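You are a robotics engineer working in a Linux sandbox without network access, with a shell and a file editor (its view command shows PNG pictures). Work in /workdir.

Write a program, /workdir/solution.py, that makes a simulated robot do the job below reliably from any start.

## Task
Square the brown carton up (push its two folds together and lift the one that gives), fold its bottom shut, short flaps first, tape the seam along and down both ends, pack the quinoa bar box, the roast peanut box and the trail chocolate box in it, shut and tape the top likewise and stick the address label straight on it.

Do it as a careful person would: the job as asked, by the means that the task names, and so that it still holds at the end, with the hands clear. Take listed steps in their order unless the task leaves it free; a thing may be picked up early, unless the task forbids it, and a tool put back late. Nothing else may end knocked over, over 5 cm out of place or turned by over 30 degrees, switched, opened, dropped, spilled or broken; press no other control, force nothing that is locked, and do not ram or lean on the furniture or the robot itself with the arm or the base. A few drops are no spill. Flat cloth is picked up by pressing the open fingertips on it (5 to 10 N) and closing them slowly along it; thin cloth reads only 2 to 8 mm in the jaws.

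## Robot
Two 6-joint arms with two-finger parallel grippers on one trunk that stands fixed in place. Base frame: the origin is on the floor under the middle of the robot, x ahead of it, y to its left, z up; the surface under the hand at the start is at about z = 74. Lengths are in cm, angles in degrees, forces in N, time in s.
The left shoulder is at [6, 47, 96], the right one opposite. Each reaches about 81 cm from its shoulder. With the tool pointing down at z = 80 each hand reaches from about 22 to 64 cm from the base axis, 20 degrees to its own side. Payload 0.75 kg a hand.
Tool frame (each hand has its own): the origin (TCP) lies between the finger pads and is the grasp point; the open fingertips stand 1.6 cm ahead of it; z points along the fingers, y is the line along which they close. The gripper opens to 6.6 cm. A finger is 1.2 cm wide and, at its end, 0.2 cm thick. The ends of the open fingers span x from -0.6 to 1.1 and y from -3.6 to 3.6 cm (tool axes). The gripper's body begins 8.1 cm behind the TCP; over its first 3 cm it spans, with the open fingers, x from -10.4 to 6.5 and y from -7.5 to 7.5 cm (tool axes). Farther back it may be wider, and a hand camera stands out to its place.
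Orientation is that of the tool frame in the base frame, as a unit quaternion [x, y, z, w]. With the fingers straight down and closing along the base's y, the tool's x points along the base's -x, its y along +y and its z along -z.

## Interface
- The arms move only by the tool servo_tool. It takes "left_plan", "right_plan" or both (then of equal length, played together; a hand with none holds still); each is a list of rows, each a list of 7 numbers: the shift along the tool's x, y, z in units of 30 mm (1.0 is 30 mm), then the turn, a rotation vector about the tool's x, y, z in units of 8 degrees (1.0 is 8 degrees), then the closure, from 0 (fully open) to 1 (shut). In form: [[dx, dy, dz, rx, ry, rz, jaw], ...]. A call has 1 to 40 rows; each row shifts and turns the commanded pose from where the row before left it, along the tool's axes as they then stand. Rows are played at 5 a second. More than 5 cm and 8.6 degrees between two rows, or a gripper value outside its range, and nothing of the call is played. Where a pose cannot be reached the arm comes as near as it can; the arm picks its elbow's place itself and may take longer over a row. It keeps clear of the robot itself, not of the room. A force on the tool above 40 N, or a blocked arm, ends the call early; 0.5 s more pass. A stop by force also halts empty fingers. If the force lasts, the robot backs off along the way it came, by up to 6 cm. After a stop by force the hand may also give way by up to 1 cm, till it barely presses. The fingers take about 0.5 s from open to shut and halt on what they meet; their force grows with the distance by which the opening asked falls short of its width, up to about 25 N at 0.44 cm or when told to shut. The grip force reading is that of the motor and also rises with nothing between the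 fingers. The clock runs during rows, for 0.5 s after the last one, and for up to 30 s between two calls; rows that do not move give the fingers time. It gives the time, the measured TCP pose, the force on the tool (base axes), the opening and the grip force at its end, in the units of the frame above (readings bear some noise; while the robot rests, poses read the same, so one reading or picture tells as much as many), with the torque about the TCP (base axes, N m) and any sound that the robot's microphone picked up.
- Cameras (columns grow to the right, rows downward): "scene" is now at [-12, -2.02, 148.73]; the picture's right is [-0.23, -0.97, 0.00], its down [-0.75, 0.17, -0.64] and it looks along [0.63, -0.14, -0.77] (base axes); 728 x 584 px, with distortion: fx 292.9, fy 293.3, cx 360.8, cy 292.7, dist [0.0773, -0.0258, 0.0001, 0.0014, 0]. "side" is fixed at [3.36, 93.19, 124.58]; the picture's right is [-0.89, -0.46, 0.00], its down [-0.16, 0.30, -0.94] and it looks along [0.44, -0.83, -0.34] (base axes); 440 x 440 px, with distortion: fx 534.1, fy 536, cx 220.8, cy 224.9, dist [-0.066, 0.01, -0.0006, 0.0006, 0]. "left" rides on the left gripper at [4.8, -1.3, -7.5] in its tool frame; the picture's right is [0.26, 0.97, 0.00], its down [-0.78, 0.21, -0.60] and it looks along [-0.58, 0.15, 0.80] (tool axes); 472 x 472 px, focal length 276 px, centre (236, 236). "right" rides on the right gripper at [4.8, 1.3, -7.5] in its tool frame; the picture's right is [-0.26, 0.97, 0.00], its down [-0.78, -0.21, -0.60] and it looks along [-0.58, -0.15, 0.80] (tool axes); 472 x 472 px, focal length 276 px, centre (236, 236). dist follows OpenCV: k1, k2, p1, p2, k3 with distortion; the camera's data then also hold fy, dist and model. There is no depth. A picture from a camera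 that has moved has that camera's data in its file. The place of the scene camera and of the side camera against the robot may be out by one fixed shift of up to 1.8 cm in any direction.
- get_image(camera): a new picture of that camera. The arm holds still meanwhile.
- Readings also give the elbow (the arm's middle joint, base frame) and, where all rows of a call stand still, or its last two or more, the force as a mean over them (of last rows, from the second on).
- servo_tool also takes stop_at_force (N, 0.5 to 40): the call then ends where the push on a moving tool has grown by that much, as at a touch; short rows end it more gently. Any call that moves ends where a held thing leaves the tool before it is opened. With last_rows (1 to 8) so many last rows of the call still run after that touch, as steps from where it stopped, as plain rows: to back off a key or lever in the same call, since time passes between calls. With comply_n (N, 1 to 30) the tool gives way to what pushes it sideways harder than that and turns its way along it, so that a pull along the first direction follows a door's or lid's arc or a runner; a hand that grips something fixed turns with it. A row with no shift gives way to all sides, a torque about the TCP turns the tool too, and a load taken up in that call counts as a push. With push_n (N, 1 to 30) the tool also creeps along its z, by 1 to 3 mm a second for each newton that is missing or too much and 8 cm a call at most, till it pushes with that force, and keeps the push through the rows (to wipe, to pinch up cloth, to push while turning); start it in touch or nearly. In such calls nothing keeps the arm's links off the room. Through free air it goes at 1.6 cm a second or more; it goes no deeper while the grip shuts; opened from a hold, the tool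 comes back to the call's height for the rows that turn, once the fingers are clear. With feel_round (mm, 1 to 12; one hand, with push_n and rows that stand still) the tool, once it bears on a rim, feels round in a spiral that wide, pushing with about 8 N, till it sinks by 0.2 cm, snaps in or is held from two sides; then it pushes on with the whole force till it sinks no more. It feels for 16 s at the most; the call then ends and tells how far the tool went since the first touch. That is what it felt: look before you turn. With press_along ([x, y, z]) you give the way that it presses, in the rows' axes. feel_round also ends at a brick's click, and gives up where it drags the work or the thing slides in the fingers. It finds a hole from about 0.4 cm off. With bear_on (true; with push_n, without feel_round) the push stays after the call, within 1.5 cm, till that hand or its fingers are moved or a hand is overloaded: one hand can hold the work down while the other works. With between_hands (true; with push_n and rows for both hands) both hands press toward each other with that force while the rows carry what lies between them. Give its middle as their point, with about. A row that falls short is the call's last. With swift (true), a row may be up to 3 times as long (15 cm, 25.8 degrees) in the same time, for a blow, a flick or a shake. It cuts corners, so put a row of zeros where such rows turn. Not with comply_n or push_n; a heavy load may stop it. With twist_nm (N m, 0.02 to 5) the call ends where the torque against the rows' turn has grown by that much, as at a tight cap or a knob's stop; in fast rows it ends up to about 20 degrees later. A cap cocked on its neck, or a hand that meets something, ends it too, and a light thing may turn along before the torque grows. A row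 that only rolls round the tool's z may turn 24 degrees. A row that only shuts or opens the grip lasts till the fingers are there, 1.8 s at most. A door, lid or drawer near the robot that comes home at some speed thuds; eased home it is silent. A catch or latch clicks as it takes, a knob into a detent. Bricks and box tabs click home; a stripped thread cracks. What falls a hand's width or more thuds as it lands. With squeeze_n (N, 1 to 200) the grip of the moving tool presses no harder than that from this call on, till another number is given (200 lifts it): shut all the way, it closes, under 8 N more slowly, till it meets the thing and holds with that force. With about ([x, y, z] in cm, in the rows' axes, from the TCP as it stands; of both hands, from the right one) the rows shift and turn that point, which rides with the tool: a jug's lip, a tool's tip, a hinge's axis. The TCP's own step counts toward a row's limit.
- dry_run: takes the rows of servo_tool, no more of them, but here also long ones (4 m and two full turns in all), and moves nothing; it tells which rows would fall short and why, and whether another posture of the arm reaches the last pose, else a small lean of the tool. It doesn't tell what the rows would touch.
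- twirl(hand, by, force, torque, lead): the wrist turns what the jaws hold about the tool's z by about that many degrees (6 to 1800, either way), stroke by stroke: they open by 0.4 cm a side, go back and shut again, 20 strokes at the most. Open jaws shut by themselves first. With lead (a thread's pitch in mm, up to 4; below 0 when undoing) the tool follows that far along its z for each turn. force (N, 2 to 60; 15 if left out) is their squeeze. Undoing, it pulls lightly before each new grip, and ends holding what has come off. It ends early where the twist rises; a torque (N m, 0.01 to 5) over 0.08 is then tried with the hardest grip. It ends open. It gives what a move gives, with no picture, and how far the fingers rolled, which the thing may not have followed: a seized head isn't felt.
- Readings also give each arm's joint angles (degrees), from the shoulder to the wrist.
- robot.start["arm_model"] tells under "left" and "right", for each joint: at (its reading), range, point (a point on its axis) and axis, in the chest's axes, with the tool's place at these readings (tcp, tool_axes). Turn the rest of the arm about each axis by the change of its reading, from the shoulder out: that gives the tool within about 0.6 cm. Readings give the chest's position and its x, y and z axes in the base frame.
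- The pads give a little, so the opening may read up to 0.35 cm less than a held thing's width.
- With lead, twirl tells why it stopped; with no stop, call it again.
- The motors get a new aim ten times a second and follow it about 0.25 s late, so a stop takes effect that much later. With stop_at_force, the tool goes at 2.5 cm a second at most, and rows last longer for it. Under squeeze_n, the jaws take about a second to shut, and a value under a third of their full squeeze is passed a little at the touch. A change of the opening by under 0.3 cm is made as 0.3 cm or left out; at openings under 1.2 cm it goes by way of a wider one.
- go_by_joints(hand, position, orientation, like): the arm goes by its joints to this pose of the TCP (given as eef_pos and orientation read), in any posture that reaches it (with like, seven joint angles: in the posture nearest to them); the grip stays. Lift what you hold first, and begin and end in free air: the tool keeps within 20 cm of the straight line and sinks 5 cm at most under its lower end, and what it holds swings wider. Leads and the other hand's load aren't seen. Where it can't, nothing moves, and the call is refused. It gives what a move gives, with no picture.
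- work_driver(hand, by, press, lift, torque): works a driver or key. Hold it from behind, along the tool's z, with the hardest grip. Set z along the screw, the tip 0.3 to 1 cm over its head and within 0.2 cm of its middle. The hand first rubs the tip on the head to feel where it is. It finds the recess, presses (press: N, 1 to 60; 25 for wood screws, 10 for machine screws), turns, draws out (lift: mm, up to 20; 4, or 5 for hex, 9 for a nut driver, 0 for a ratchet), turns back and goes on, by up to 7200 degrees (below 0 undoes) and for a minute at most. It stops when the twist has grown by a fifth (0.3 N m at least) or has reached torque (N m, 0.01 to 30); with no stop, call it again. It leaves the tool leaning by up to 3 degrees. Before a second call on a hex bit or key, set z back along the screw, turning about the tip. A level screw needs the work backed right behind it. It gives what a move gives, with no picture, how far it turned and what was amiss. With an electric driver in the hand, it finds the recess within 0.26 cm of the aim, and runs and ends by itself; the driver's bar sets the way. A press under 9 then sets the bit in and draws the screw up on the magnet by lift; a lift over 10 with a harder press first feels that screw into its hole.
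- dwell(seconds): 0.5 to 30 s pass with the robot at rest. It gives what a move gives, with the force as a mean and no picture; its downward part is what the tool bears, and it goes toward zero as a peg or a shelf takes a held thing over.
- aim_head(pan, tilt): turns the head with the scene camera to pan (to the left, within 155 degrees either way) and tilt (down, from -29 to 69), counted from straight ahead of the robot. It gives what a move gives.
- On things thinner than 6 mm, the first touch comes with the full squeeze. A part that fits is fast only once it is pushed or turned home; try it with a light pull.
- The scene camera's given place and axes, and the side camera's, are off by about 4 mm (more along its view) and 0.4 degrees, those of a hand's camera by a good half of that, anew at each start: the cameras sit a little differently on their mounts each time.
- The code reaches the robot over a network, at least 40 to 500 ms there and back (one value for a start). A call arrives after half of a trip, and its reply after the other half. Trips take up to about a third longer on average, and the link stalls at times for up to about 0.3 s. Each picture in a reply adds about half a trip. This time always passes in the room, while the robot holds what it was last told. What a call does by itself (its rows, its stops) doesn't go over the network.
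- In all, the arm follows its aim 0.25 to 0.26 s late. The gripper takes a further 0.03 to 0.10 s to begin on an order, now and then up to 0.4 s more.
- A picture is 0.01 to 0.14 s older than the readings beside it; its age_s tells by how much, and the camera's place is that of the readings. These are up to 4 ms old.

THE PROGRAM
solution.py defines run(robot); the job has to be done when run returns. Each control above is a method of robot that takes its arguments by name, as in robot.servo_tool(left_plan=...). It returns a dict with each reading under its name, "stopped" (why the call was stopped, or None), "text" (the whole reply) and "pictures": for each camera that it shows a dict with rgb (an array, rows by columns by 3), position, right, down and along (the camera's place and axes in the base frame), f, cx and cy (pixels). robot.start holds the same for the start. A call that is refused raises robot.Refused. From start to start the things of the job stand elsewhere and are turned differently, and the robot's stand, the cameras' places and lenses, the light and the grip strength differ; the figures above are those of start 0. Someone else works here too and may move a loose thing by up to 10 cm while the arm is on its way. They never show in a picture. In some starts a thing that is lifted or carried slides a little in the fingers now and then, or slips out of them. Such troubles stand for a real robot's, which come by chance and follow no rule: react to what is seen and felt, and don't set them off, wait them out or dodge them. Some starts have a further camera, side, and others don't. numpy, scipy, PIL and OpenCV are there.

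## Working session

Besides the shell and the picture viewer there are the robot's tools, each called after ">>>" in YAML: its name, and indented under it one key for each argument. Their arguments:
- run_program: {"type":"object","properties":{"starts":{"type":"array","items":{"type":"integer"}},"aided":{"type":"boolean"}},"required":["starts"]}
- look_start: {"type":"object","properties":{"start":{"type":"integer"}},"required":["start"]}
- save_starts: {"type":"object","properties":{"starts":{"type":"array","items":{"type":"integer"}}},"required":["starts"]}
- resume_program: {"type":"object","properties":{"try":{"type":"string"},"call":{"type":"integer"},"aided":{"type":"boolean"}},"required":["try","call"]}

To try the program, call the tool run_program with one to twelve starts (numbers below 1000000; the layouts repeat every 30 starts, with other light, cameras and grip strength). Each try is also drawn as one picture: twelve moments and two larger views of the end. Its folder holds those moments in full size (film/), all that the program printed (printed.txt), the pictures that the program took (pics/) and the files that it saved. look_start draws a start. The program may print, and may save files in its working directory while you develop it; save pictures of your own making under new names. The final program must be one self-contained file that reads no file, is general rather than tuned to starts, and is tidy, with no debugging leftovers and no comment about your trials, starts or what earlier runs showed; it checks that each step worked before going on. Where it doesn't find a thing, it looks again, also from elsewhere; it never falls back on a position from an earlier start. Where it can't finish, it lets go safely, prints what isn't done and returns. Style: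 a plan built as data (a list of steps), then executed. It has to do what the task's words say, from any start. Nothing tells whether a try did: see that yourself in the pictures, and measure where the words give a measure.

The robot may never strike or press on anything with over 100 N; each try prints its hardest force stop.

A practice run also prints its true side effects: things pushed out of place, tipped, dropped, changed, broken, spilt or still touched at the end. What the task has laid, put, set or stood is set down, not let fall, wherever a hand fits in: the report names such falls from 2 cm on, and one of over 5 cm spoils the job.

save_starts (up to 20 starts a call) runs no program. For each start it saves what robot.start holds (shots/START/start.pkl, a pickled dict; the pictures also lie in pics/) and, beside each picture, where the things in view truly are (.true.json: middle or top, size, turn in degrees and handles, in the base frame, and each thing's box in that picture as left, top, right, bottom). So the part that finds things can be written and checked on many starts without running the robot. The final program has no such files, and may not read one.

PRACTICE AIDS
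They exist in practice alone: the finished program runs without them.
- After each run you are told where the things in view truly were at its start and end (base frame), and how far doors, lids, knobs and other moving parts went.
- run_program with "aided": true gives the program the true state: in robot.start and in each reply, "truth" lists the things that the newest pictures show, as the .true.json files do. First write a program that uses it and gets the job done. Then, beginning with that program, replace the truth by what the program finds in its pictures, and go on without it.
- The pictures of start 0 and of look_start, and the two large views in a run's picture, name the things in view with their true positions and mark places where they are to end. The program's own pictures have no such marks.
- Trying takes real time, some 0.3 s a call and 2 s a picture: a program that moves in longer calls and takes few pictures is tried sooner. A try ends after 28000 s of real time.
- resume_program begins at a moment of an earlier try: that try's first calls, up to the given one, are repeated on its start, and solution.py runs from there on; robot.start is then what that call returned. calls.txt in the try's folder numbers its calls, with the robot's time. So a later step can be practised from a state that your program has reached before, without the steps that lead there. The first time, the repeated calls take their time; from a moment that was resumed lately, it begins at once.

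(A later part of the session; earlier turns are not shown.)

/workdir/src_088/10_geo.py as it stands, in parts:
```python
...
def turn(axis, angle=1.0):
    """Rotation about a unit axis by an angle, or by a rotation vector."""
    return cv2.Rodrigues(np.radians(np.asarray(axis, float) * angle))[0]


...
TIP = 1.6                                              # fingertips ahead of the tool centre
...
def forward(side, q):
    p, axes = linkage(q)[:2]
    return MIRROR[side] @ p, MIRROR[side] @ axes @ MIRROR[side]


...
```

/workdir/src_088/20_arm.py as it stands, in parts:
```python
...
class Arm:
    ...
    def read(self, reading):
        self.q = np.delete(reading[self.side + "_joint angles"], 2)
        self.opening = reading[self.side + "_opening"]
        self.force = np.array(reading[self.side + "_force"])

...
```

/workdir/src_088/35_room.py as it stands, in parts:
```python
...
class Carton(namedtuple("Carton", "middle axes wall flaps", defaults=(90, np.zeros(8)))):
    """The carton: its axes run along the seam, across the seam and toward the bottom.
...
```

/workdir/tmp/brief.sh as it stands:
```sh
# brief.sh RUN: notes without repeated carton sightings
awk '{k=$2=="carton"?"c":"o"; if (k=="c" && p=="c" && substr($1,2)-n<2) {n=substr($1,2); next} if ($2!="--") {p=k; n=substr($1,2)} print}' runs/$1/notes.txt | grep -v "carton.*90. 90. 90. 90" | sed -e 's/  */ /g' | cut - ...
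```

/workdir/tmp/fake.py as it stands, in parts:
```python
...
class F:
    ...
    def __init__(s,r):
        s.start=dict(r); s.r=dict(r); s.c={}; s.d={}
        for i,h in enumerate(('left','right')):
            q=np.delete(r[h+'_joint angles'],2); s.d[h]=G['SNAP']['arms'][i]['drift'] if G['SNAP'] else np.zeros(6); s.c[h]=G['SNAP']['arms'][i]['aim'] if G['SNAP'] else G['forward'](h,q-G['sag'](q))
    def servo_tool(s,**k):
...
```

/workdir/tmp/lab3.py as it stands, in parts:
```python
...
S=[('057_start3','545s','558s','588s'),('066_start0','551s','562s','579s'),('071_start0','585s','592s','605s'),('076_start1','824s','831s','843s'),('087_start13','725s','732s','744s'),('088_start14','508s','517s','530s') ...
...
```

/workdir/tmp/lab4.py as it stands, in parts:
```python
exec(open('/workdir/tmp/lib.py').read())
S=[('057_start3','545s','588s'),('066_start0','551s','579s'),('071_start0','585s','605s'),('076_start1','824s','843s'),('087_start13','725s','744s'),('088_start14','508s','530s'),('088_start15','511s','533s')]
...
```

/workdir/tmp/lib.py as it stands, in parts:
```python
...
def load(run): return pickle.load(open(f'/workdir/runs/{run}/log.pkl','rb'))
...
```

>>> run_program:
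  starts: [16,17,18,19,20,21]

```text
start 16: the program ran to its end; ended at 1538 s after 565 calls; force stops 0; side effects: none; picture: runs/089_start16/film.png
truly, at the start (base frame, cm): brown carton middle [49.4, -22.3, 74.2], turned -68.0 degrees; quinoa bar box middle [41.7, 2.4, 75.9], turned 21.0 degrees; brown carton inside top [45.2, -24.0, 81.8], turned -68.0 degrees; roast peanut box middle [42.6, 12.6, 76.0], turned -1.0 degrees; trail chocolate box middle [53.3, 7.4, 75.5], turned -92.0 degrees; address label middle [62.2, 8.3, 81.5], turned -104.0 degrees; brown carton left bottom flap middle [40.2, -22.2, 74.8], turned to 0.0 degrees (shut 90.0, open 0.0); brown carton front bottom flap middle [41.1, -25.6, 74.2], turned to 0.0 degrees (shut 90.0, open 0.0); brown carton left wall middle [48.1, -19.1, 74.8], turned to 2.0 degrees (shut 90.0, open 0.0); brown carton back bottom flap middle [46.6, -39.5, 75.1], turned to 0.0 degrees (shut 90.0, open 0.0); brown carton left top flap middle [56.0, -16.0, 74.8], turned to 0.0 degrees (shut 90.0, open 0.0); brown carton back wall middle [54.9, -36.3, 75.1], turned to 178.0 degrees (shut 90.0, open 0.0); brown carton right bottom flap middle [48.3, -42.7, 74.4], turned to -0.0 degrees (shut 90.0, open 0.0); brown carton front top flap middle [57.6, -19.1, 74.2], turned to 0.0 degrees (shut 90.0, open 0.0); brown carton right wall middle [56.2, -39.6, 74.4], turned to 2.0 degrees (shut 90.0, open 0.0); brown carton back top flap middle [63.1, -33.0, 75.1], turned to 0.0 degrees (shut 90.0, open 0.0)
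truly, at the end (base frame, cm): quinoa bar box middle [39.0, -11.1, 76.5], turned -132.0 degrees; brown carton inside top [42.0, -11.5, 74.8], turned -42.0 degrees; roast peanut box middle [43.3, -14.5, 76.7], turned -134.0 degrees; trail chocolate box middle [41.6, -12.6, 80.0], turned -133.0 degrees; address label middle [44.0, -8.6, 84.5], turned -131.0 degrees; red tape gun middle [60.0, -55.7, 76.9], turned 7.0 degrees
truly, parts that move: brown carton left bottom flap turns from 90 (shut) to 0 (open) degrees: 0 at the start, 0 to 142 on the way, 89.7 at the end; brown carton front bottom flap turns from 90 (shut) to 0 (open) degrees: 0 at the start, -20.2 to 90.3 on the way, 90 at the end; brown carton left wall turns from 90 (shut) to 0 (open) degrees: 2 at the start, 2 to 135 on the way, 91.5 at the end; brown carton back bottom flap turns from 90 (shut) to 0 (open) degrees: 0 at the start, -20.5 to 90.3 on the way, 90 at the end; brown carton left top flap turns from 90 (shut) to 0 (open) degrees: 0 at the start, 0 to 140 on the way, 90 at the end; brown carton back wall turns from 90 (shut) to 0 (open) degrees: 178 at the start, 45 to 178 on the way, 88.5 at the end; brown carton right bottom flap turns from 90 (shut) to 0 (open) degrees: -0 at the start, -0 to 144.5 on the way, 89.7 at the end; brown carton front top flap turns from 90 (shut) to 0 (open) degrees: 0 at the start, -15.8 to 90.3 on the way, 90.3 at the end
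#345 17 pack TROUBLE the move was stopped: stopped in row 4 (left hand): the held thing left the tool; the commanded pose is now the measured one
end at call 565 26 stick_label

start 17: the program ran to its end; ended at 1710 s after 591 calls; force stops 1, the hardest at 46 N; side effects: none; picture: runs/089_start17/film.png
truly, at the start (base frame, cm): brown carton middle [50.5, -26.1, 74.2], turned -105.0 degrees; quinoa bar box middle [35.0, -8.9, 75.9], turned -19.0 degrees; brown carton inside top [46.2, -25.0, 81.8], turned -105.0 degrees; roast peanut box middle [37.8, 2.4, 76.0], turned -16.0 degrees; trail chocolate box middle [47.8, -3.8, 75.5], turned -89.0 degrees; address label middle [55.7, -5.3, 81.5], turned -93.0 degrees; brown carton back bottom flap middle [38.1, -38.4, 75.1], turned to 0.0 degrees (shut 90.0, open 0.0); brown carton right bottom flap middle [37.6, -41.9, 74.4], turned to -0.0 degrees (shut 90.0, open 0.0); brown carton back wall middle [46.7, -40.6, 75.1], turned to 178.0 degrees (shut 90.0, open 0.0); brown carton front bottom flap middle [42.0, -23.9, 74.2], turned to 0.0 degrees (shut 90.0, open 0.0); brown carton left bottom flap middle [43.2, -20.6, 74.8], turned to 0.0 degrees (shut 90.0, open 0.0); brown carton back top flap middle [55.3, -42.9, 75.1], turned to 0.0 degrees (shut 90.0, open 0.0); brown carton left wall middle [51.4, -22.7, 74.8], turned to 2.0 degrees (shut 90.0, open 0.0); brown carton front top flap middle [59.1, -28.4, 74.2], turned to 0.0 degrees (shut 90.0, open 0.0); brown carton left top flap middle [59.7, -24.9, 74.8], turned to 0.0 degrees (shut 90.0, open 0.0); red tape gun middle [51.1, -68.5, 76.9], turned 13.0 degrees
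truly, at the end (base frame, cm): brown carton middle [42.7, -8.7, 79.2], turned -41.0 degrees; quinoa bar box middle [34.7, -13.4, 76.5], turned -131.0 degrees; roast peanut box middle [39.2, -16.8, 76.6], turned -135.0 degrees; trail chocolate box middle [37.7, -15.1, 80.0], turned -133.0 degrees; address label middle [39.2, -11.7, 84.5], turned -131.0 degrees; red tape gun middle [51.7, -68.6, 76.9], turned 14.0 degrees
truly, parts that move: brown carton back bottom flap turns from 90 (shut) to 0 (open) degrees: 0 at the start, -20.6 to 90.3 on the way, 90 at the end; brown carton right bottom flap turns from 90 (shut) to 0 (open) degrees: -0 at the start, -0 to 145.9 on the way, 89.7 at the end; brown carton back wall turns from 90 (shut) to 0 (open) degrees: 178 at the start, 45 to 178 on the way, 88.7 at the end; brown carton front bottom flap turns from 90 (shut) to 0 (open) degrees: 0 at the start, -19.9 to 90.4 on the way, 90 at the end; brown carton left bottom flap turns from 90 (shut) to 0 (open) degrees: 0 at the start, 0 to 144.4 on the way, 89.7 at the end; brown carton back top flap turns from 90 (shut) to 0 (open) degrees: 0 at the start, -70 to 90.3 on the way, 90.2 at the end; brown carton left wall turns from 90 (shut) to 0 (open) degrees: 2 at the start, 2 to 135 on the way, 91.3 at the end; brown carton front top flap turns from 90 (shut) to 0 (open) degrees: 0 at the start, -16.2 to 90.3 on the way, 90.3 at the end
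#122 5 square_up TROUBLE the flat carton could not be moved into place
#335 14 turn_over TROUBLE the move was stopped: stopped in row 29 (right hand): the force on the tool passed its limit at 46 N (the readings are from after the stop); the comma
end at call 591 26 stick_label

start 18: the program ran to its end; ended at 1474 s after 532 calls; force stops 1, the hardest at 52 N; side effects: none; picture: runs/089_start18/film.png
truly, at the start (base frame, cm): brown carton middle [46.2, -19.2, 74.2], turned -94.0 degrees; quinoa bar box middle [34.8, -1.3, 75.9], turned -4.0 degrees; brown carton inside top [41.7, -18.8, 81.8], turned -94.0 degrees; roast peanut box middle [38.5, 5.7, 76.0], turned 1.0 degrees; trail chocolate box middle [49.2, 2.1, 75.5], turned -84.0 degrees; address label middle [57.3, 0.7, 81.5], turned -93.0 degrees; brown carton back bottom flap middle [36.3, -33.5, 75.1], turned to 0.0 degrees (shut 90.0, open 0.0); brown carton back wall middle [45.1, -34.1, 75.1], turned to 178.0 degrees (shut 90.0, open 0.0); brown carton right bottom flap middle [36.4, -37.0, 74.4], turned to -0.0 degrees (shut 90.0, open 0.0); brown carton front bottom flap middle [37.3, -18.5, 74.2], turned to 0.0 degrees (shut 90.0, open 0.0); brown carton left bottom flap middle [37.9, -15.1, 74.8], turned to 0.0 degrees (shut 90.0, open 0.0); brown carton left wall middle [46.4, -15.7, 74.8], turned to 2.0 degrees (shut 90.0, open 0.0); brown carton back top flap middle [54.0, -34.7, 75.1], turned to 0.0 degrees (shut 90.0, open 0.0); brown carton front top flap middle [55.0, -19.8, 74.2], turned to 0.0 degrees (shut 90.0, open 0.0); brown carton left top flap middle [54.9, -16.3, 74.8], turned to 0.0 degrees (shut 90.0, open 0.0); label feeder middle [59.9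, 0.5, 77.7], turned -93.0 degrees
truly, at the end (base frame, cm): brown carton middle [40.0, -11.8, 79.2], turned -42.0 degrees; quinoa bar box middle [32.4, -16.3, 76.5], turned -131.0 degrees; brown carton inside top [34.9, -17.5, 74.8], turned -42.0 degrees; roast peanut box middle [36.5, -19.9, 76.6], turned -133.0 degrees; trail chocolate box middle [34.9, -17.8, 80.0], turned -133.0 degrees; address label middle [57.3, 0.7, 81.5], turned -93.0 degrees; red tape gun middle [48.5, -58.9, 76.9], turned 21.0 degrees; brown carton back top flap middle [31.7, -20.9, 86.6], turned to 52.6 degrees (shut 90.0, open 0.0)
truly, parts that move: brown carton back bottom flap turns from 90 (shut) to 0 (open) degrees: 0 at the start, -17.6 to 90.3 on the way, 90 at the end; brown carton back wall turns from 90 (shut) to 0 (open) degrees: 178 at the start, 45 to 178 on the way, 89.5 at the end; brown carton right bottom flap turns from 90 (shut) to 0 (open) degrees: -0 at the start, -0 to 141.7 on the way, 89.7 at the end; brown carton front bottom flap turns from 90 (shut) to 0 (open) degrees: 0 at the start, -17.6 to 90.3 on the way, 90 at the end; brown carton left bottom flap turns from 90 (shut) to 0 (open) degrees: 0 at the start, 0 to 136.5 on the way, 89.7 at the end; brown carton left wall turns from 90 (shut) to 0 (open) degrees: 2 at the start, 2 to 135 on the way, 90.5 at the end; brown carton back top flap turns from 90 (shut) to 0 (open) degrees: 0 at the start, -70.3 to 90.3 on the way, 52.6 at the end; brown carton front top flap turns from 90 (shut) to 0 (open) degrees: 0 at the start, -13 to 72.4 on the way, 6.7 at the end
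#294 14 turn_over TROUBLE the move was stopped: stopped in row 25 (right hand): the force on the tool passed its limit at 52 N (the readings are from after the stop); the comma
#476 25 check_tape TROUBLE the carton did not come along
#494 25 check_tape TROUBLE the carton did not come along
#509 25 check_tape TROUBLE the carton did not come along
#526 25 check_tape TROUBLE the carton did not come along
GAVE UP tape the top the carton did not come along
end at call 532 25 check_tape

start 19: the program ran to its end; ended at 1633 s after 579 calls; force stops 2, the hardest at 48 N; side effects: none; picture: runs/089_start19/film.png
truly, at the start (base frame, cm): brown carton middle [43.3, -31.0, 74.2], turned -91.0 degrees; quinoa bar box middle [35.0, -13.4, 75.9], turned 7.0 degrees; brown carton inside top [38.9, -30.9, 81.8], turned -91.0 degrees; roast peanut box middle [36.0, -2.2, 76.0], turned -18.0 degrees; trail chocolate box middle [46.5, -10.0, 75.5], turned -94.0 degrees; address label middle [57.6, -8.5, 81.5], turned -70.0 degrees; brown carton back bottom flap middle [34.1, -45.8, 75.1], turned to 0.0 degrees (shut 90.0, open 0.0); brown carton back wall middle [43.0, -46.0, 75.1], turned to 178.0 degrees (shut 90.0, open 0.0); brown carton back top flap middle [51.9, -46.2, 75.1], turned to 0.0 degrees (shut 90.0, open 0.0); brown carton front bottom flap middle [34.4, -30.8, 74.2], turned to 0.0 degrees (shut 90.0, open 0.0); brown carton left bottom flap middle [34.9, -27.3, 74.8], turned to 0.0 degrees (shut 90.0, open 0.0); brown carton left wall middle [43.4, -27.5, 74.8], turned to 2.0 degrees (shut 90.0, open 0.0); brown carton front top flap middle [52.2, -31.2, 74.2], turned to 0.0 degrees (shut 90.0, open 0.0); brown carton left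 top flap middle [51.9, -27.7, 74.8], turned to 0.0 degrees (shut 90.0, open 0.0); label feeder middle [60.1, -7.6, 77.7], turned -70.0 degrees; red tape gun middle [56.4, -72.3, 76.9], turned 3.0 degrees
truly, at the end (base frame, cm): brown carton middle [38.4, -9.7, 79.2], turned -28.0 degrees; quinoa bar box middle [32.2, -16.2, 76.5], turned -119.0 degrees; brown carton inside top [34.9, -16.5, 74.8], turned -28.0 degrees; roast peanut box middle [37.2, -18.6, 76.7], turned -120.0 degrees; trail chocolate box middle [35.3, -17.4, 80.0], turned -121.0 degrees; address label middle [39.0, -11.7, 84.5], turned -127.0 degrees; red tape gun middle [56.9, -72.0, 76.9], turned 4.0 degrees
truly, parts that move: brown carton back bottom flap turns from 90 (shut) to 0 (open) degrees: 0 at the start, -21.7 to 90.3 on the way, 90 at the end; brown carton back wall turns from 90 (shut) to 0 (open) degrees: 178 at the start, 45 to 178 on the way, 88.5 at the end; brown carton back top flap turns from 90 (shut) to 0 (open) degrees: 0 at the start, -70.1 to 90.3 on the way, 90.2 at the end; brown carton front bottom flap turns from 90 (shut) to 0 (open) degrees: 0 at the start, -21.2 to 90.4 on the way, 90 at the end; brown carton left bottom flap turns from 90 (shut) to 0 (open) degrees: 0 at the start, 0 to 142.9 on the way, 89.7 at the end; brown carton left wall turns from 90 (shut) to 0 (open) degrees: 2 at the start, 2 to 135 on the way, 91.5 at the end; brown carton front top flap turns from 90 (shut) to 0 (open) degrees: 0 at the start, -16.8 to 90.3 on the way, 90.2 at the end; brown carton left top flap turns from 90 (shut) to 0 (open) degrees: 0 at the start, 0 to 144 on the way, 89.9 at the end
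#309 14 turn_over TROUBLE the move was stopped: stopped in row 26 (right hand): the force on the tool passed its limit at 48 N (the readings are from after the stop); the comma
#326 14 turn_over TROUBLE the move was stopped: stopped in row 28 (left hand): the force on the tool passed its limit at 40 N (the readings are from after the stop); the comman
end at call 579 26 stick_label

start 20: the program ran to its end; ended at 1537 s after 551 calls; force stops 0; side effects: none; picture: runs/089_start20/film.png
truly, at the start (base frame, cm): brown carton middle [49.1, -16.8, 74.2], turned -102.0 degrees; quinoa bar box middle [40.8, 3.3, 75.9], turned -6.0 degrees; brown carton inside top [44.7, -15.9, 81.8], turned -102.0 degrees; roast peanut box middle [42.7, 11.3, 76.0], turned 10.0 degrees; trail chocolate box middle [51.2, 4.7, 75.5], turned -93.0 degrees; address label middle [60.7, 6.9, 81.5], turned -79.0 degrees; brown carton left bottom flap middle [41.5, -11.7, 74.8], turned to 0.0 degrees (shut 90.0, open 0.0); brown carton front bottom flap middle [40.4, -15.0, 74.2], turned to 0.0 degrees (shut 90.0, open 0.0); brown carton back bottom flap middle [37.3, -29.7, 75.1], turned to 0.0 degrees (shut 90.0, open 0.0); brown carton left wall middle [49.8, -13.4, 74.8], turned to 2.0 degrees (shut 90.0, open 0.0); brown carton right bottom flap middle [37.0, -33.2, 74.4], turned to -0.0 degrees (shut 90.0, open 0.0); brown carton back wall middle [46.0, -31.5, 75.1], turned to 178.0 degrees (shut 90.0, open 0.0); label feeder middle [63.2, 7.4, 77.7], turned -79.0 degrees; brown carton left top flap middle [58.1, -15.1, 74.8], turned to 0.0 degrees (shut 90.0, open 0.0); brown carton front top flap middle [57.8, -18.7, 74.2], turned to 0.0 degrees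 (shut 90.0, open 0.0); brown carton back top flap middle [54.7, -33.3, 75.1], turned to 0.0 degrees (shut 90.0, open 0.0)
truly, at the end (base frame, cm): brown carton middle [46.5, -7.2, 79.2], turned -42.0 degrees; quinoa bar box middle [38.7, -12.1, 76.5], turned -131.0 degrees; brown carton inside top [41.5, -12.9, 74.8], turned -42.0 degrees; roast peanut box middle [42.9, -16.0, 76.6], turned -131.0 degrees; trail chocolate box middle [41.5, -13.8, 80.0], turned -131.0 degrees; address label middle [43.3, -10.9, 84.5], turned -131.0 degrees
truly, parts that move: brown carton left bottom flap turns from 90 (shut) to 0 (open) degrees: 0 at the start, 0 to 144 on the way, 89.7 at the end; brown carton front bottom flap turns from 90 (shut) to 0 (open) degrees: 0 at the start, -21.1 to 90.3 on the way, 90 at the end; brown carton back bottom flap turns from 90 (shut) to 0 (open) degrees: 0 at the start, -21.6 to 90.3 on the way, 90 at the end; brown carton left wall turns from 90 (shut) to 0 (open) degrees: 2 at the start, 2 to 135 on the way, 89.1 at the end; brown carton right bottom flap turns from 90 (shut) to 0 (open) degrees: -0 at the start, -0 to 142.2 on the way, 89.7 at the end; brown carton back wall turns from 90 (shut) to 0 (open) degrees: 178 at the start, 45 to 178 on the way, 90.9 at the end; brown carton left top flap turns from 90 (shut) to 0 (open) degrees: 0 at the start, 0 to 136.7 on the way, 90 at the end; brown carton front top flap turns from 90 (shut) to 0 (open) degrees: 0 at the start, -16.6 to 90.3 on the way, 90.3 at the end
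end at call 551 26 stick_label

start 21: the program ran to its end; ended at 1385 s after 497 calls; force stops 1, the hardest at 41 N; side effects: none; picture: runs/089_start21/film.png
truly, at the start (base frame, cm): quinoa bar box middle [41.5, 2.0, 75.9], turned 0.0 degrees; brown carton inside top [47.0, -17.5, 81.8], turned -90.0 degrees; roast peanut box middle [42.5, 12.0, 76.0], turned 0.0 degrees; trail chocolate box middle [52.5, 6.0, 75.5], turned -90.0 degrees; address label middle [62.9, 6.0, 81.5], turned -90.0 degrees; brown carton back bottom flap middle [42.6, -32.5, 75.1], turned to 0.0 degrees (shut 90.0, open 0.0); brown carton right bottom flap middle [43.0, -36.0, 74.4], turned to -0.0 degrees (shut 90.0, open 0.0); brown carton front bottom flap middle [42.6, -17.5, 74.2], turned to 0.0 degrees (shut 90.0, open 0.0); brown carton back wall middle [51.5, -32.5, 75.1], turned to 178.0 degrees (shut 90.0, open 0.0); brown carton left bottom flap middle [43.0, -14.0, 74.8], turned to 0.0 degrees (shut 90.0, open 0.0); brown carton right wall middle [51.5, -36.0, 74.4], turned to 2.0 degrees (shut 90.0, open 0.0); brown carton left wall middle [51.5, -14.0, 74.8], turned to 2.0 degrees (shut 90.0, open 0.0); brown carton back top flap middle [60.4, -32.5, 75.1], turned to 0.0 degrees (shut 90.0, open 0.0); brown carton right top flap middle [60.0, -36.0, 74.4], turned to -0.0 degrees (shut 90.0, open 0.0); brown carton front top flap middle [60.4, -17.5, 74.2], turned to 0.0 degrees (shut 90.0, open 0.0); brown carton left top flap middle [60.0, -14.0, 74.8], turned to 0.0 degrees (shut 90.0, open 0.0)
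truly, at the end (base frame, cm): brown carton middle [51.6, -0.1, 79.2], turned -37.0 degrees; quinoa bar box middle [44.2, -5.5, 76.5], turned -126.0 degrees; brown carton inside top [47.0, -6.3, 74.8], turned -37.0 degrees; roast peanut box middle [48.6, -9.3, 76.7], turned -128.0 degrees; trail chocolate box middle [47.3, -7.2, 80.0], turned -129.0 degrees; address label middle [62.9, 6.0, 81.5], turned -90.0 degrees; red tape gun middle [55.5, -55.3, 76.9], turned 10.0 degrees
truly, parts that move: brown carton back bottom flap turns from 90 (shut) to 0 (open) degrees: 0 at the start, -22 to 90.3 on the way, 90 at the end; brown carton right bottom flap turns from 90 (shut) to 0 (open) degrees: -0 at the start, -0 to 136.6 on the way, 89.7 at the end; brown carton front bottom flap turns from 90 (shut) to 0 (open) degrees: 0 at the start, -19.3 to 90.3 on the way, 90 at the end; brown carton back wall turns from 90 (shut) to 0 (open) degrees: 178 at the start, 45 to 178 on the way, 89.5 at the end; brown carton left bottom flap turns from 90 (shut) to 0 (open) degrees: 0 at the start, 0 to 141.2 on the way, 89.7 at the end; brown carton right wall turns from 90 (shut) to 0 (open) degrees: 2 at the start, 2 to 135 on the way, 90.5 at the end; brown carton left wall turns from 90 (shut) to 0 (open) degrees: 2 at the start, 2 to 135 on the way, 90.5 at the end; brown carton back top flap turns from 90 (shut) to 0 (open) degrees: 0 at the start, -69.7 to 25.1 on the way, 4.3 at the end
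#443 24 fold_long TROUBLE the move was stopped: stopped in row 2 (right hand): the force on the tool passed its limit at 41 N (the readings are from after the stop); the comman
#457 24 fold_long TROUBLE a flap is stuck
#477 24 fold_long TROUBLE a flap is stuck
#491 24 fold_long TROUBLE a flap is stuck
GAVE UP fold the top's long flaps a flap is stuck
end at call 497 24 fold_long
```

```bash
cd /workdir; sh tmp/brief.sh 089_start21 170 | sed -n '/-- 19/,$p'
```

```text
#357 -- 19 raise the top flaps
#358 carton [38.1 2.1 79.4] yaw -3 wall 92 q 0.49 [ -7. -37. 6. -2.] 
#363 hold L lag[-0. -0. 0.1] F[ 1. -1. 6.] R lag[-0.2 0.1 -0.1] F[-3. -6. -1.] 
#369 carton [38. 2.2 79.4] yaw -3 wall 92 q 0.48 [-6. 94. 5. -2.] 
#369 -- 20 fold the top's right short flap
#377 carton [43.4 -8.7 79.4] yaw -88 wall 93 q 0.57 [-20. -10. 1. 6.] 
#389 hold L lag[-0.1 -0.3 0.5] F[ 0. -0. -3.] R lag[ 0.3 -0.2 0.1] F[-2. 2. 5.] 
#393 carton [43.4 -8.7 79.4] yaw -87 wall 92 q 0.61 [-19. -10. 52. 6.] 
#393 -- 21 fold the top's left short flap
#405 hold L lag[ 0.3 0.2 -0.1] F[-2. 0. 6.] R lag[-0. 0.2 0.2] F[ 4. -1. -3.] 
#409 carton [43.5 -8.9 79.4] yaw -87 wall 92 q 0.62 [-18. -10. 51. 50.] 
#409 -- 22 press the top's short flaps down
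#420 hold L lag[-0.2 0.2 -0.1] F[-4. 0. 3.] R lag[-0.1 -0.3 -0.3] F[-3. 3. 6.] 
#424 carton [43.4 -8.8 79.4] yaw -87 wall 92 q 0.70 [-18. -9. 84. 94.] 
#424 -- 23 turn the carton for taping the top
#432 carton [ 41.5 -12.3 79.4] yaw -43 wall 92 q 0.62 [-2. -7. 83. 34.] 
#432 -- 24 fold the top's long flaps
#443 TROUBLE the move was stopped: stopped in row 2 (right hand): the force on the tool passed its limit at 41 N (the readings are from after the stop); the commanded pos
#450 carton [44.6 -8.4 79.4] yaw -44 wall 93 q 0.54 [ 6. 4. 82. 87.] 
#457 TROUBLE a flap is stuck [('carry_out', 'action(job, *arguments)'), ('fold_long', 'self.fold_upright(paths, first, second, 3.0)'), ('fold_upright', 'self.break_crease
#464 carton [44.1 -8.9 79.4] yaw -40 wall 92 q 0.56 [ 6. 4. 83. 86.] 
#477 TROUBLE a flap is stuck [('steps', 't = carry_out(job, actions)'), ('carry_out', 'action(job, *arguments)'), ('fold_long', 'self.break_crease(paths, second, first, l
#484 carton [47.4 -5.1 79.4] yaw -39 wall 92 q 0.58 [ 8. 5. 83. 86.] 
#491 TROUBLE a flap is stuck [('carry_out', 'action(job, *arguments)'), ('fold_long', 'self.fold_upright(paths, first, second, 3.0)'), ('fold_upright', 'self.break_crease
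```

```bash
cd /workdir && sh tmp/brief.sh 089_start18 170 | sed -n '/-- 19/,$p' | head -60; ls runs/089_start18/*.png | xargs -n1 basename | tail -45 | paste -sd' ';  ls runs/089_start21/*.png | xargs -n1 basename | tail -30 | paste -sd' '
```

```text
#366 -- 19 raise the top flaps
#367 carton [34.4 -1.2 79.3] yaw -8 wall 89 q 0.51 [ 3. -38. 4. -2.] 
#372 hold L lag[-0. -0.1 0.1] F[-1. 2. -0.] R lag[-0.3 0.4 -0.1] F[-3. -5. -2.] 
#378 carton [34.4 -1.2 79.3] yaw -9 wall 89 q 0.45 [ 3. -11. 4. -2.] 
#378 -- 20 fold the top's right short flap
#386 carton [ 38.6 -12.7 79.3] yaw -88 wall 90 q 0.51 [ 4. -10. 1. 0.] 
#398 hold L lag[ 0. -0.2 0.3] F[ 1. -0. 0.] R lag[ 0.3 -0.1 0.5] F[-1. 1. 2.] 
#402 carton [ 38.5 -12.7 79.3] yaw -89 wall 89 q 0.55 [ 4. -10. 56. 0.] 
#402 -- 21 fold the top's left short flap
#414 hold L lag[0.2 0.3 0.1] F[-3. 1. 4.] R lag[ 0.4 -0.2 0.1] F[ 1. 0. -2.] 
#418 carton [ 38. -12. 79.3] yaw -90 wall 89 q 0.57 [ 2. -9. 54. 54.] 
#418 -- 22 press the top's short flaps down
#429 hold L lag[-0.2 0.2 -0.2] F[-3. 2. 4.] R lag[-0.2 -0.1 -0.1] F[-3. 2. 5.] 
#433 carton [ 38. -12.2 79.3] yaw -89 wall 90 q 0.61 [ 2. -8. 84. 89.] 
#433 -- 23 turn the carton for taping the top
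#441 carton [ 36.3 -14.5 79.3] yaw -44 wall 90 q 0.61 [ 2. 93. 82. 36.] 
#441 -- 24 fold the top's long flaps
#464 hold L lag[ 3.7 2. -0.4] F[-8. -4. 15.] R lag[0.3 0.2 0.4] F[2. 2. 1.] 
#468 carton [ 41.2 -10. 79.3] yaw -58 wall 91 q 0.59 [44. 54. 92. -7.] 
#468 -- 25 tape the top
#476 carton [ 34.4 -16.7 79.3] yaw -40 wall 92 q 0.55 [ 40. 57. 88. -10.] 
#476 TROUBLE the carton did not come along [('dev', 'steps(job, int(FROM) if SNAP else 0)'), ('steps', 't = carry_out(job, actions)'), ('carry_out', 'action(job, *argumen
#483 carton [ 34.4 -16.7 79.3] yaw -40 wall 92 q 0.56 [ 40. 56. 88. -10.] 
#494 carton [ 36.1 -15.7 79.3] yaw -31 wall 92 q 0.56 [34. 53. 92. 24.] 
#494 TROUBLE the carton did not come along [('dev', 'steps(job, int(FROM) if SNAP else 0)'), ('steps', 't = carry_out(job, actions)'), ('carry_out', 'action(job, *argumen
#501 carton [ 36.1 -15.7 79.3] yaw -31 wall 92 q 0.55 [ 34. 52. 92. -17.] 
#509 carton [ 34.5 -17.5 79.3] yaw -41 wall 90 q 0.59 [ 9. 54. 89. 88.] 
#509 TROUBLE the carton did not come along [('dev', 'steps(job, int(FROM) if SNAP else 0)'), ('steps', 't = carry_out(job, actions)'), ('carry_out', 'action(job, *argumen
#516 carton [ 34.5 -17.5 79.3] yaw -42 wall 90 q 0.60 [10. 54. 89. 89.] 
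#526 carton [ 34.5 -17. 79.3] yaw -41 wall 90 q 0.61 [ 8. 54. 88. 90.] 
#526 TROUBLE the carton did not come along [('dev', 'steps(job, int(FROM) if SNAP else 0)'), ('steps', 't = carry_out(job, actions)'), ('carry_out', 'action(job, *argumen
286s.png 288r.png 290s.png 295strouble.png 301s.png 307s.png 314s.png 319shold.png 325s.png 326s.png 328l.png 337l.png 339s.png 340s.png 342l.png 351l.png 353s.png 354s.png 356l.png 365l.png 367s.png 372shold.png 378s.png 386s.png 398shold.png 402s.png 414shold.png 418s.png 429shold.png 433s.png 441s.png 464shold.png 468s.png 476s.png 477strouble.png 483s.png 494s.png 495strouble.png 501s.png 509s.png 510strouble.png 516s.png 526s.png 527strouble.png film.png
317s.png 319l.png 328l.png 330s.png 331s.png 333l.png 342l.png 344s.png 345s.png 347l.png 356l.png 358s.png 363shold.png 369s.png 377s.png 389shold.png 393s.png 405shold.png 409s.png 420shold.png 424s.png 432s.png 444strouble.png 450s.png 458strouble.png 464s.png 478strouble.png 484s.png 492strouble.png film.png
```

```bash
cd /workdir && cat tmp/tile.py; R=runs/089_start21; python3 tmp/tile.py tmp/t.png 4 2 $(for n in 432s 444strouble 450s 458strouble 464s 478strouble 484s 492strouble; do echo $R/$n.png@250,200,450,380; done)
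```

```text
import cv2,sys,numpy as np,os
# usage: tile.py out cols scale file[:rot][@x0,y0,x1,y1] ...
out,cols,sc=sys.argv[1],int(sys.argv[2]),float(sys.argv[3]); ims=[]
for a in sys.argv[4:]:
    crop=None; rot=0
    if '@' in a: a,c=a.split('@'); crop=[int(x) for x in c.split(',')]
    if ':' in a: a,r=a.split(':'); rot=int(r)
    im=cv2.imread(a)
    if im is None: print('missing',a); continue
    if crop: im=im[crop[1]:crop[3],crop[0]:crop[2]]
    im=np.ascontiguousarray(np.rot90(im,rot//90))
    im=cv2.resize(im,None,fx=sc,fy=sc,interpolation=cv2.INTER_CUBIC if sc>1 else cv2.INTER_AREA)
    cv2.putText(im,os.path.basename(a)[:-4],(3,14),0,0.5,(0,0,0),3); cv2.putText(im,os.path.basename(a)[:-4],(3,14),0,0.5,(0,255,255),1)
    ims.append(im)
H=max(i.shape[0] for i in ims); W=max(i.shape[1] for i in ims)
rows=(len(ims)+cols-1)//cols; g=np.zeros((H*rows,W*cols,3),np.uint8)
for k,im in enumerate(ims): g[k//cols*H:k//cols*H+im.shape[0],k%cols*W:k%cols*W+im.shape[1]]=im
cv2.imwrite(out,g); print(g.shape)
(720, 1600, 3)
```

View /workdir/tmp/t.png

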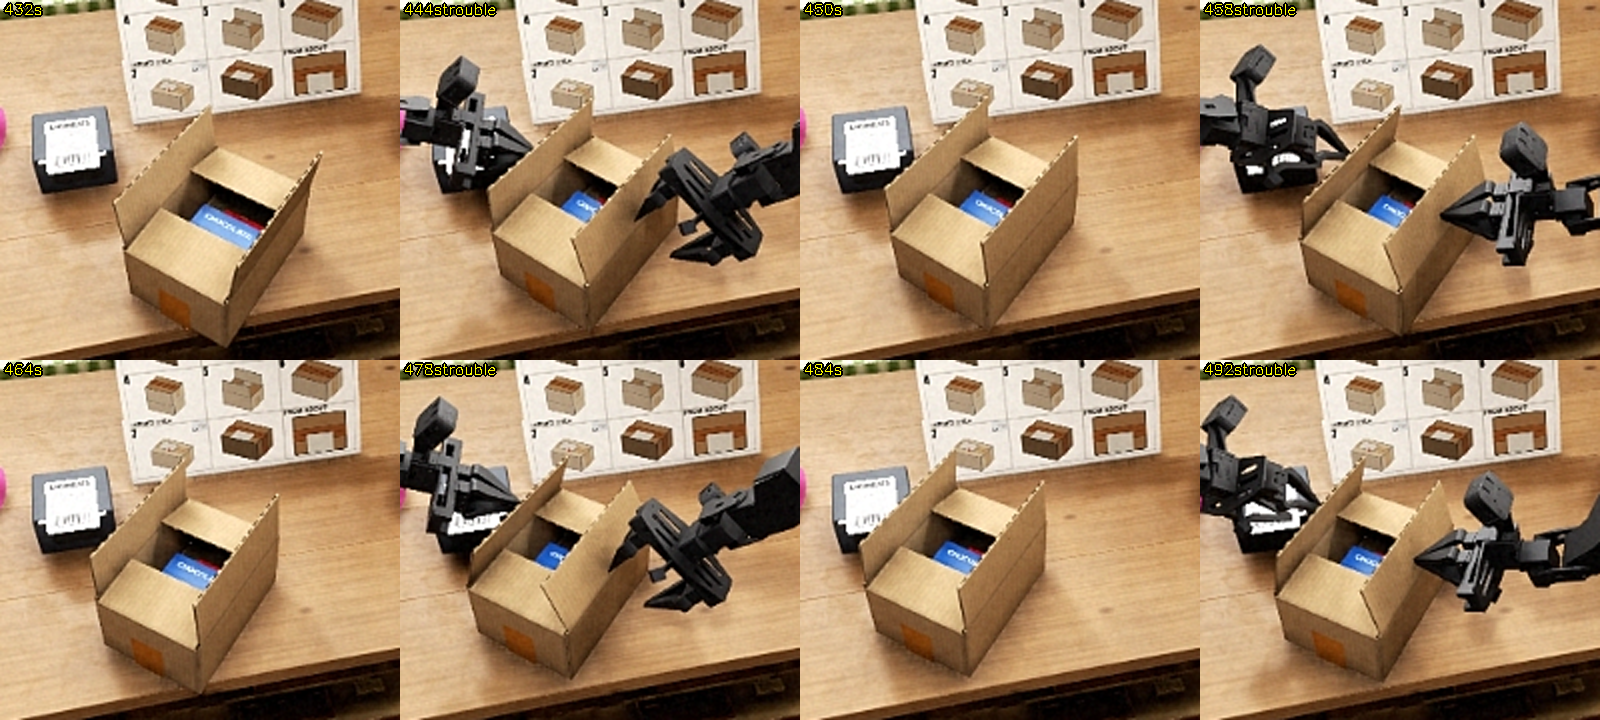

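```bash
cd /workdir && R=runs/089_start18; python3 tmp/tile.py tmp/t.png 4 2 $(for n in 433s 441s 464shold 468s 476s 494s 509s 526s; do echo $R/$n.png@260,220,460,400; done); cat > tmp/fl.py <<'E'
exec(open('/workdir/tmp/lib.py').read())
run,a,b=sys.argv[1],int(sys.argv[2]),int(sys.argv[3])
L=load(run); S=L['snaps']; arms=S['end']['arms']
c=[v for v in L['views'] if int(v['name'][:3])<=a+2][-1]
k=max((k for k in S if S[k]['n']<=a+1),key=lambda k:S[k]['n']); C=Carton(*S[k]['job']['carton'][1:]); rim,yaw=C.seam; R=turn(Z,yaw)
print('rim',rim,yaw)
for e in L['log']:
    if a<=e['n']<=b:
        o='%d %s'%(e['n'],e['k'][:5])
        for side,A in zip(('left','right'),arms):
            q=np.delete(e['r'][side+'_joint angles'],2); p,ax=forward(side,q+A['zero']); g=e['goal'][side]
            tip=p+ax[:,2]*TIP; gt=g[0]+g[1][:,2]*TIP
            o+=' | %s goal%s lag%s push%s F%s'%(side[0],(gt-rim)@R,(gt-tip)@R,(g[3]@R).round(),(np.array(e['r'][side+'_force'])@R).round())
        print(re.sub(r' +',' ',o),e['r'].get('heard') or '',(e['r'].get('stopped') or '')[:30])
E
python3 tmp/fl.py 089_start18 441 467;  python3 tmp/fl.py 089_start21 432 444
```

```text
(720, 1600, 3)
rim [ 36.3 -14.5  84.3] 136.0
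442 servo | l goal[ -0. -11.1 6. ] lag[0.1 0. 0.2] push[0. 0. 0.] F[-2. -0. 2.] | r goal[ 0. 12.2 2.9] lag[-0.1 -0.2 0.4] push[0. 0. 0.] F[-1. -0. 1.]  
443 servo | l goal[-0. -8.1 3. ] lag[0.1 0.4 0.3] push[0. 0. 0.] F[-8. -1. -3.] | r goal[0. 9.2 2.9] lag[ 0.1 0.1 -0. ] push[0. 0. 0.] F[1. 3. 2.]  
444 servo | l goal[-0. -8.1 3. ] lag[-0. 0.2 0.4] push[0. 5. 0.] F[-2. -5. -1.] | r goal[-0. 8.5 3.1] lag[-0. 0.2 -0.4] push[-0. -5. -2.] F[ 1. 3. -2.]  
445 servo | l goal[-0. -8.1 3. ] lag[0.1 0.5 0.4] push[0. 5. 0.] F[-0. -6. -2.] | r goal[0. 7.8 3.1] lag[-0. -0.3 0. ] push[-0. -5. -3.] F[ 1. 9. -1.]  
446 servo | l goal[-0. -8.1 3. ] lag[0.2 1. 0. ] push[0. 4. 0.] F[-3. -6. -1.] | r goal[-0. 7.1 2.9] lag[ 0.1 -0.2 0.3] push[-0. -4. -4.] F[ 0. 11. 0.]  
447 servo | l goal[-0. -8.1 3. ] lag[ 0.5 1.7 -0.1] push[0. 4. 0.] F[-0. -8. -1.] | r goal[-0. 6.6 2.5] lag[-0.1 -0. 0.1] push[-0. -4. -5.] F[ 0. 19. 13.]  
448 servo | l goal[-0. -8.1 3. ] lag[ 0.7 2.1 -0.1] push[0. 3. 0.] F[ 1. -10. 1.] | r goal[-0. 6.2 2. ] lag[-0.2 0.2 -0.6] push[-0. -3. -5.] F[ 1. 24. 20.]  
449 servo | l goal[-0. -8.1 3. ] lag[ 1. 2.9 -0.2] push[0. 2. 0.] F[ 3. -12. -1.] | r goal[-0. 5.7 1.1] lag[-0.6 -0.1 0.4] push[-0. -3. -6.] F[ 2. 20. 16.]  
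450 servo | l goal[-0. -8.1 3. ] lag[ 1. 2.8 -0.4] push[0. 2. 0.] F[ -2. -11. 1.] | r goal[0. 5.4 0.2] lag[-0.6 -0. -0.3] push[-0. -2. -6.] F[ 2. 21. 22.]  
451 servo | l goal[-0. -8.1 3. ] lag[ 1. 2.7 -0.4] push[0. 1. 0.] F[ -9. -10. 3.] | r goal[ 0. 5.2 -0.7] lag[-0.5 0.2 -0.1] push[-0. -1. -6.] F[ 3. 2. 16.]  
452 servo | l goal[-0. -8.1 3. ] lag[0.7 2.7 0.2] push[0. 0. 0.] F[-1. -8. 2.] | r goal[-0. 5.3 -1.6] lag[-0.5 0.3 -0.2] push[-0. -0. -6.] F[ 2. -1. 16.]  
453 servo | l goal[-0. -8.1 6. ] lag[0.4 2.4 0.5] push[0. 0. 0.] F[-7. -3. -1.] | r goal[-0. 5.3 -1.6] lag[-0.5 0.1 -0.2] push[ -0. -0. -11.] F[ 2. -3. 12.]  
454 servo | l goal[-0. -6.9 6. ] lag[0.8 2.3 0.3] push[ 0. 5. -2.] F[-0. -7. 0.] | r goal[-0. 5.3 -1.6] lag[-0.6 0.2 -0.2] push[ -0. -5. -11.] F[2. 4. 7.]  
455 servo | l goal[-0. -5.8 5.8] lag[0.5 1.7 0.3] push[ 0. 5. -3.] F[-0. -9. -1.] | r goal[-0. 5.3 -1.6] lag[-0.5 0.2 -0.2] push[ -0. -5. -11.] F[4. 3. 8.]  
456 servo | l goal[ 0. -4.8 5.4] lag[-1. -3.3 0.2] push[ 0. 4. -4.] F[ 7. -2. 4.] | r goal[-0. 5.3 -1.6] lag[-0.4 0. -0.1] push[ -0. -4. -11.] F[ 3. -2. 9.]  
457 servo | l goal[ 0. -4.1 4.8] lag[-1.3 -3.6 -0.3] push[ 0. 4. -5.] F[6. 3. 7.] | r goal[-0. 5.3 -1.6] lag[-0.4 -0. -0.2] push[ -0. -4. -11.] F[ 5. -3. 11.]  
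458 servo | l goal[-0. -3.6 4. ] lag[-1.2 -3. -0.9] push[ 0. 3. -5.] F[10. 5. 11.] | r goal[-0. 5.3 -1.6] lag[-0.3 -0. -0.1] push[ -0. -3. -11.] F[ 5. -3. 12.]  
459 servo | l goal[ 0. -3.1 3.3] lag[-1.4 -3.7 -0.1] push[ 0. 3. -6.] F[ 9. 7. 10.] | r goal[-0. 5.3 -1.6] lag[-0.3 0.1 -0.1] push[ -0. -3. -11.] F[ 5. -0. 13.]  
460 servo | l goal[-0. -2.9 2.4] lag[-1.5 -4.1 0.3] push[ 0. 2. -6.] F[5. 5. 8.] | r goal[-0. 5.3 -1.6] lag[-0.3 0. -0.1] push[ -0. -2. -11.] F[ 6. -2. 14.]  
461 servo | l goal[-0. -2.7 1.6] lag[-1.3 -4. -0.1] push[ 0. 1. -6.] F[6. 5. 8.] | r goal[-0. 5.3 -1.6] lag[-0.1 -0.1 0.2] push[ -0. -1. -11.] F[ 5. -4. 11.]  
462 servo | l goal[-0. -2.7 0.8] lag[-1.2 -3.9 -0.6] push[ 0. 0. -6.] F[10. 5. 11.] | r goal[-0. 5.3 -1.6] lag[-0.1 -0.3 0.4] push[ -0. -0. -11.] F[ 4. -1. 8.]  
463 servo | l goal[-0. -2.7 0.8] lag[-1.2 -4. -0.4] push[ 0. 0. -9.] F[ 3. 8. 15.] | r goal[-0. 5.3 -1.6] lag[-0.1 -0.3 0.4] push[-0. -0. -9.] F[-0. -3. 1.]  
465 dwell | l goal[-0. -2.7 0.8] lag[-1.2 -4. -0.3] push[ 0. 0. -9.] F[ 5. 6. 14.] | r goal[-0. 5.3 -1.6] lag[-0.1 -0.3 0.4] push[-0. -0. -9.] F[-1. -0. -1.]  
466 servo | l goal[-0. -5.2 5.9] lag[0.1 0.1 0.3] push[0. 0. 0.] F[-7. -0. -1.] | r goal[0. 7.8 3.9] lag[ 0. -0. -0.4] push[0. 0. 0.] F[-1. -3. -2.]  
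467 servo | l goal[ 45.2 -37.7 18.1] lag[-0.3 -0.1 -0.2] push[0. 0. 0.] F[-3. -2. 1.] | r goal[-28.5 38.5 18.1] lag[0.2 0.1 0.1] push[0. 0. 0.] F[ 3. 0. -1.]  
rim [ 41.5 -12.3  84.4] 137.0
433 servo | l goal[ 0. -11. 6.] lag[0.2 0.2 0. ] push[0. 0. 0.] F[-2. -0. 2.] | r goal[-0. 12.2 2.9] lag[-0.2 -0.5 0.1] push[0. 0. 0.] F[-1. -0. 2.]  
434 servo | l goal[-0. -8. 3.] lag[-0.1 0.3 0.8] push[0. 0. 0.] F[-5. -1. -3.] | r goal[-0. 9.2 2.9] lag[0.2 0.1 0.1] push[0. 0. 0.] F[0. 3. 2.]  
435 servo | l goal[-0. -8. 3.] lag[-0.1 0.1 0.6] push[-0. 5. 0.] F[-7. -4. -2.] | r goal[0. 8.5 3.1] lag[ 0.3 0.3 -0.2] push[ 0. -5. -2.] F[ 1. 3. -4.]  
436 servo | l goal[-0. -8. 3.] lag[-0.1 -0. 0.6] push[-0. 5. 0.] F[-1. -5. -2.] | r goal[0. 7.7 3.1] lag[ 0.3 -0.1 0.1] push[ 0. -5. -3.] F[-0. 9. -0.]  
437 servo | l goal[-0. -8. 3.] lag[ 0.1 0.7 -0. ] push[-0. 4. 0.] F[-2. -6. -1.] | r goal[0. 7. 2.9] lag[ 0.4 -0.1 0.1] push[ 0. -4. -4.] F[-2. 8. 3.]  
438 servo | l goal[-0. -8. 3.] lag[ 0.4 1.2 -0.7] push[-0. 4. 0.] F[-9. -9. -2.] | r goal[-0. 6.5 2.5] lag[ 0.1 -0.2 0.5] push[ 0. -4. -5.] F[-1. 15. 6.]  
439 servo | l goal[-0. -8. 3.] lag[ 0.4 1.9 -0.4] push[-0. 3. 0.] F[ -8. -11. -1.] | r goal[0. 6.1 2. ] lag[ 0. -0.1 -0.2] push[ 0. -3. -5.] F[-1. 19. 11.]  
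440 servo | l goal[-0. -8. 3.] lag[ 0.5 2.5 -0.5] push[-0. 3. 0.] F[ -1. -13. 2.] | r goal[-0. 5.7 1.1] lag[ 0. 0.3 -0.9] push[ 0. -3. -6.] F[ 2. 27. 21.]  
441 servo | l goal[-0. -8. 3.] lag[ 0.7 3.1 -0.5] push[-0. 2. 0.] F[ -1. -13. 2.] | r goal[-0. 5.4 0.2] lag[-0.1 -0.1 0.4] push[ 0. -2. -6.] F[ 1. 22. 18.]  
442 servo | l goal[-0. -8. 3.] lag[ 0.7 3.3 -0.6] push[-0. 1. 0.] F[ 6. -11. 1.] | r goal[-0. 5.2 -0.8] lag[-0.1 -0.1 -0.4] push[ 0. -1. -6.] F[ 2. 23. 24.]  
443 servo | l goal[-0. -8. 3.] lag[ 0.9 4.6 -0.6] push[0. 0. 0.] F[-2. -2. 1.] | r goal[-0. 5.3 -1.6] lag[-0.1 0.2 -1.1] push[ 0. -0. -6.] F[1. 4. 1.]  stopped in row 2 (right hand):
```

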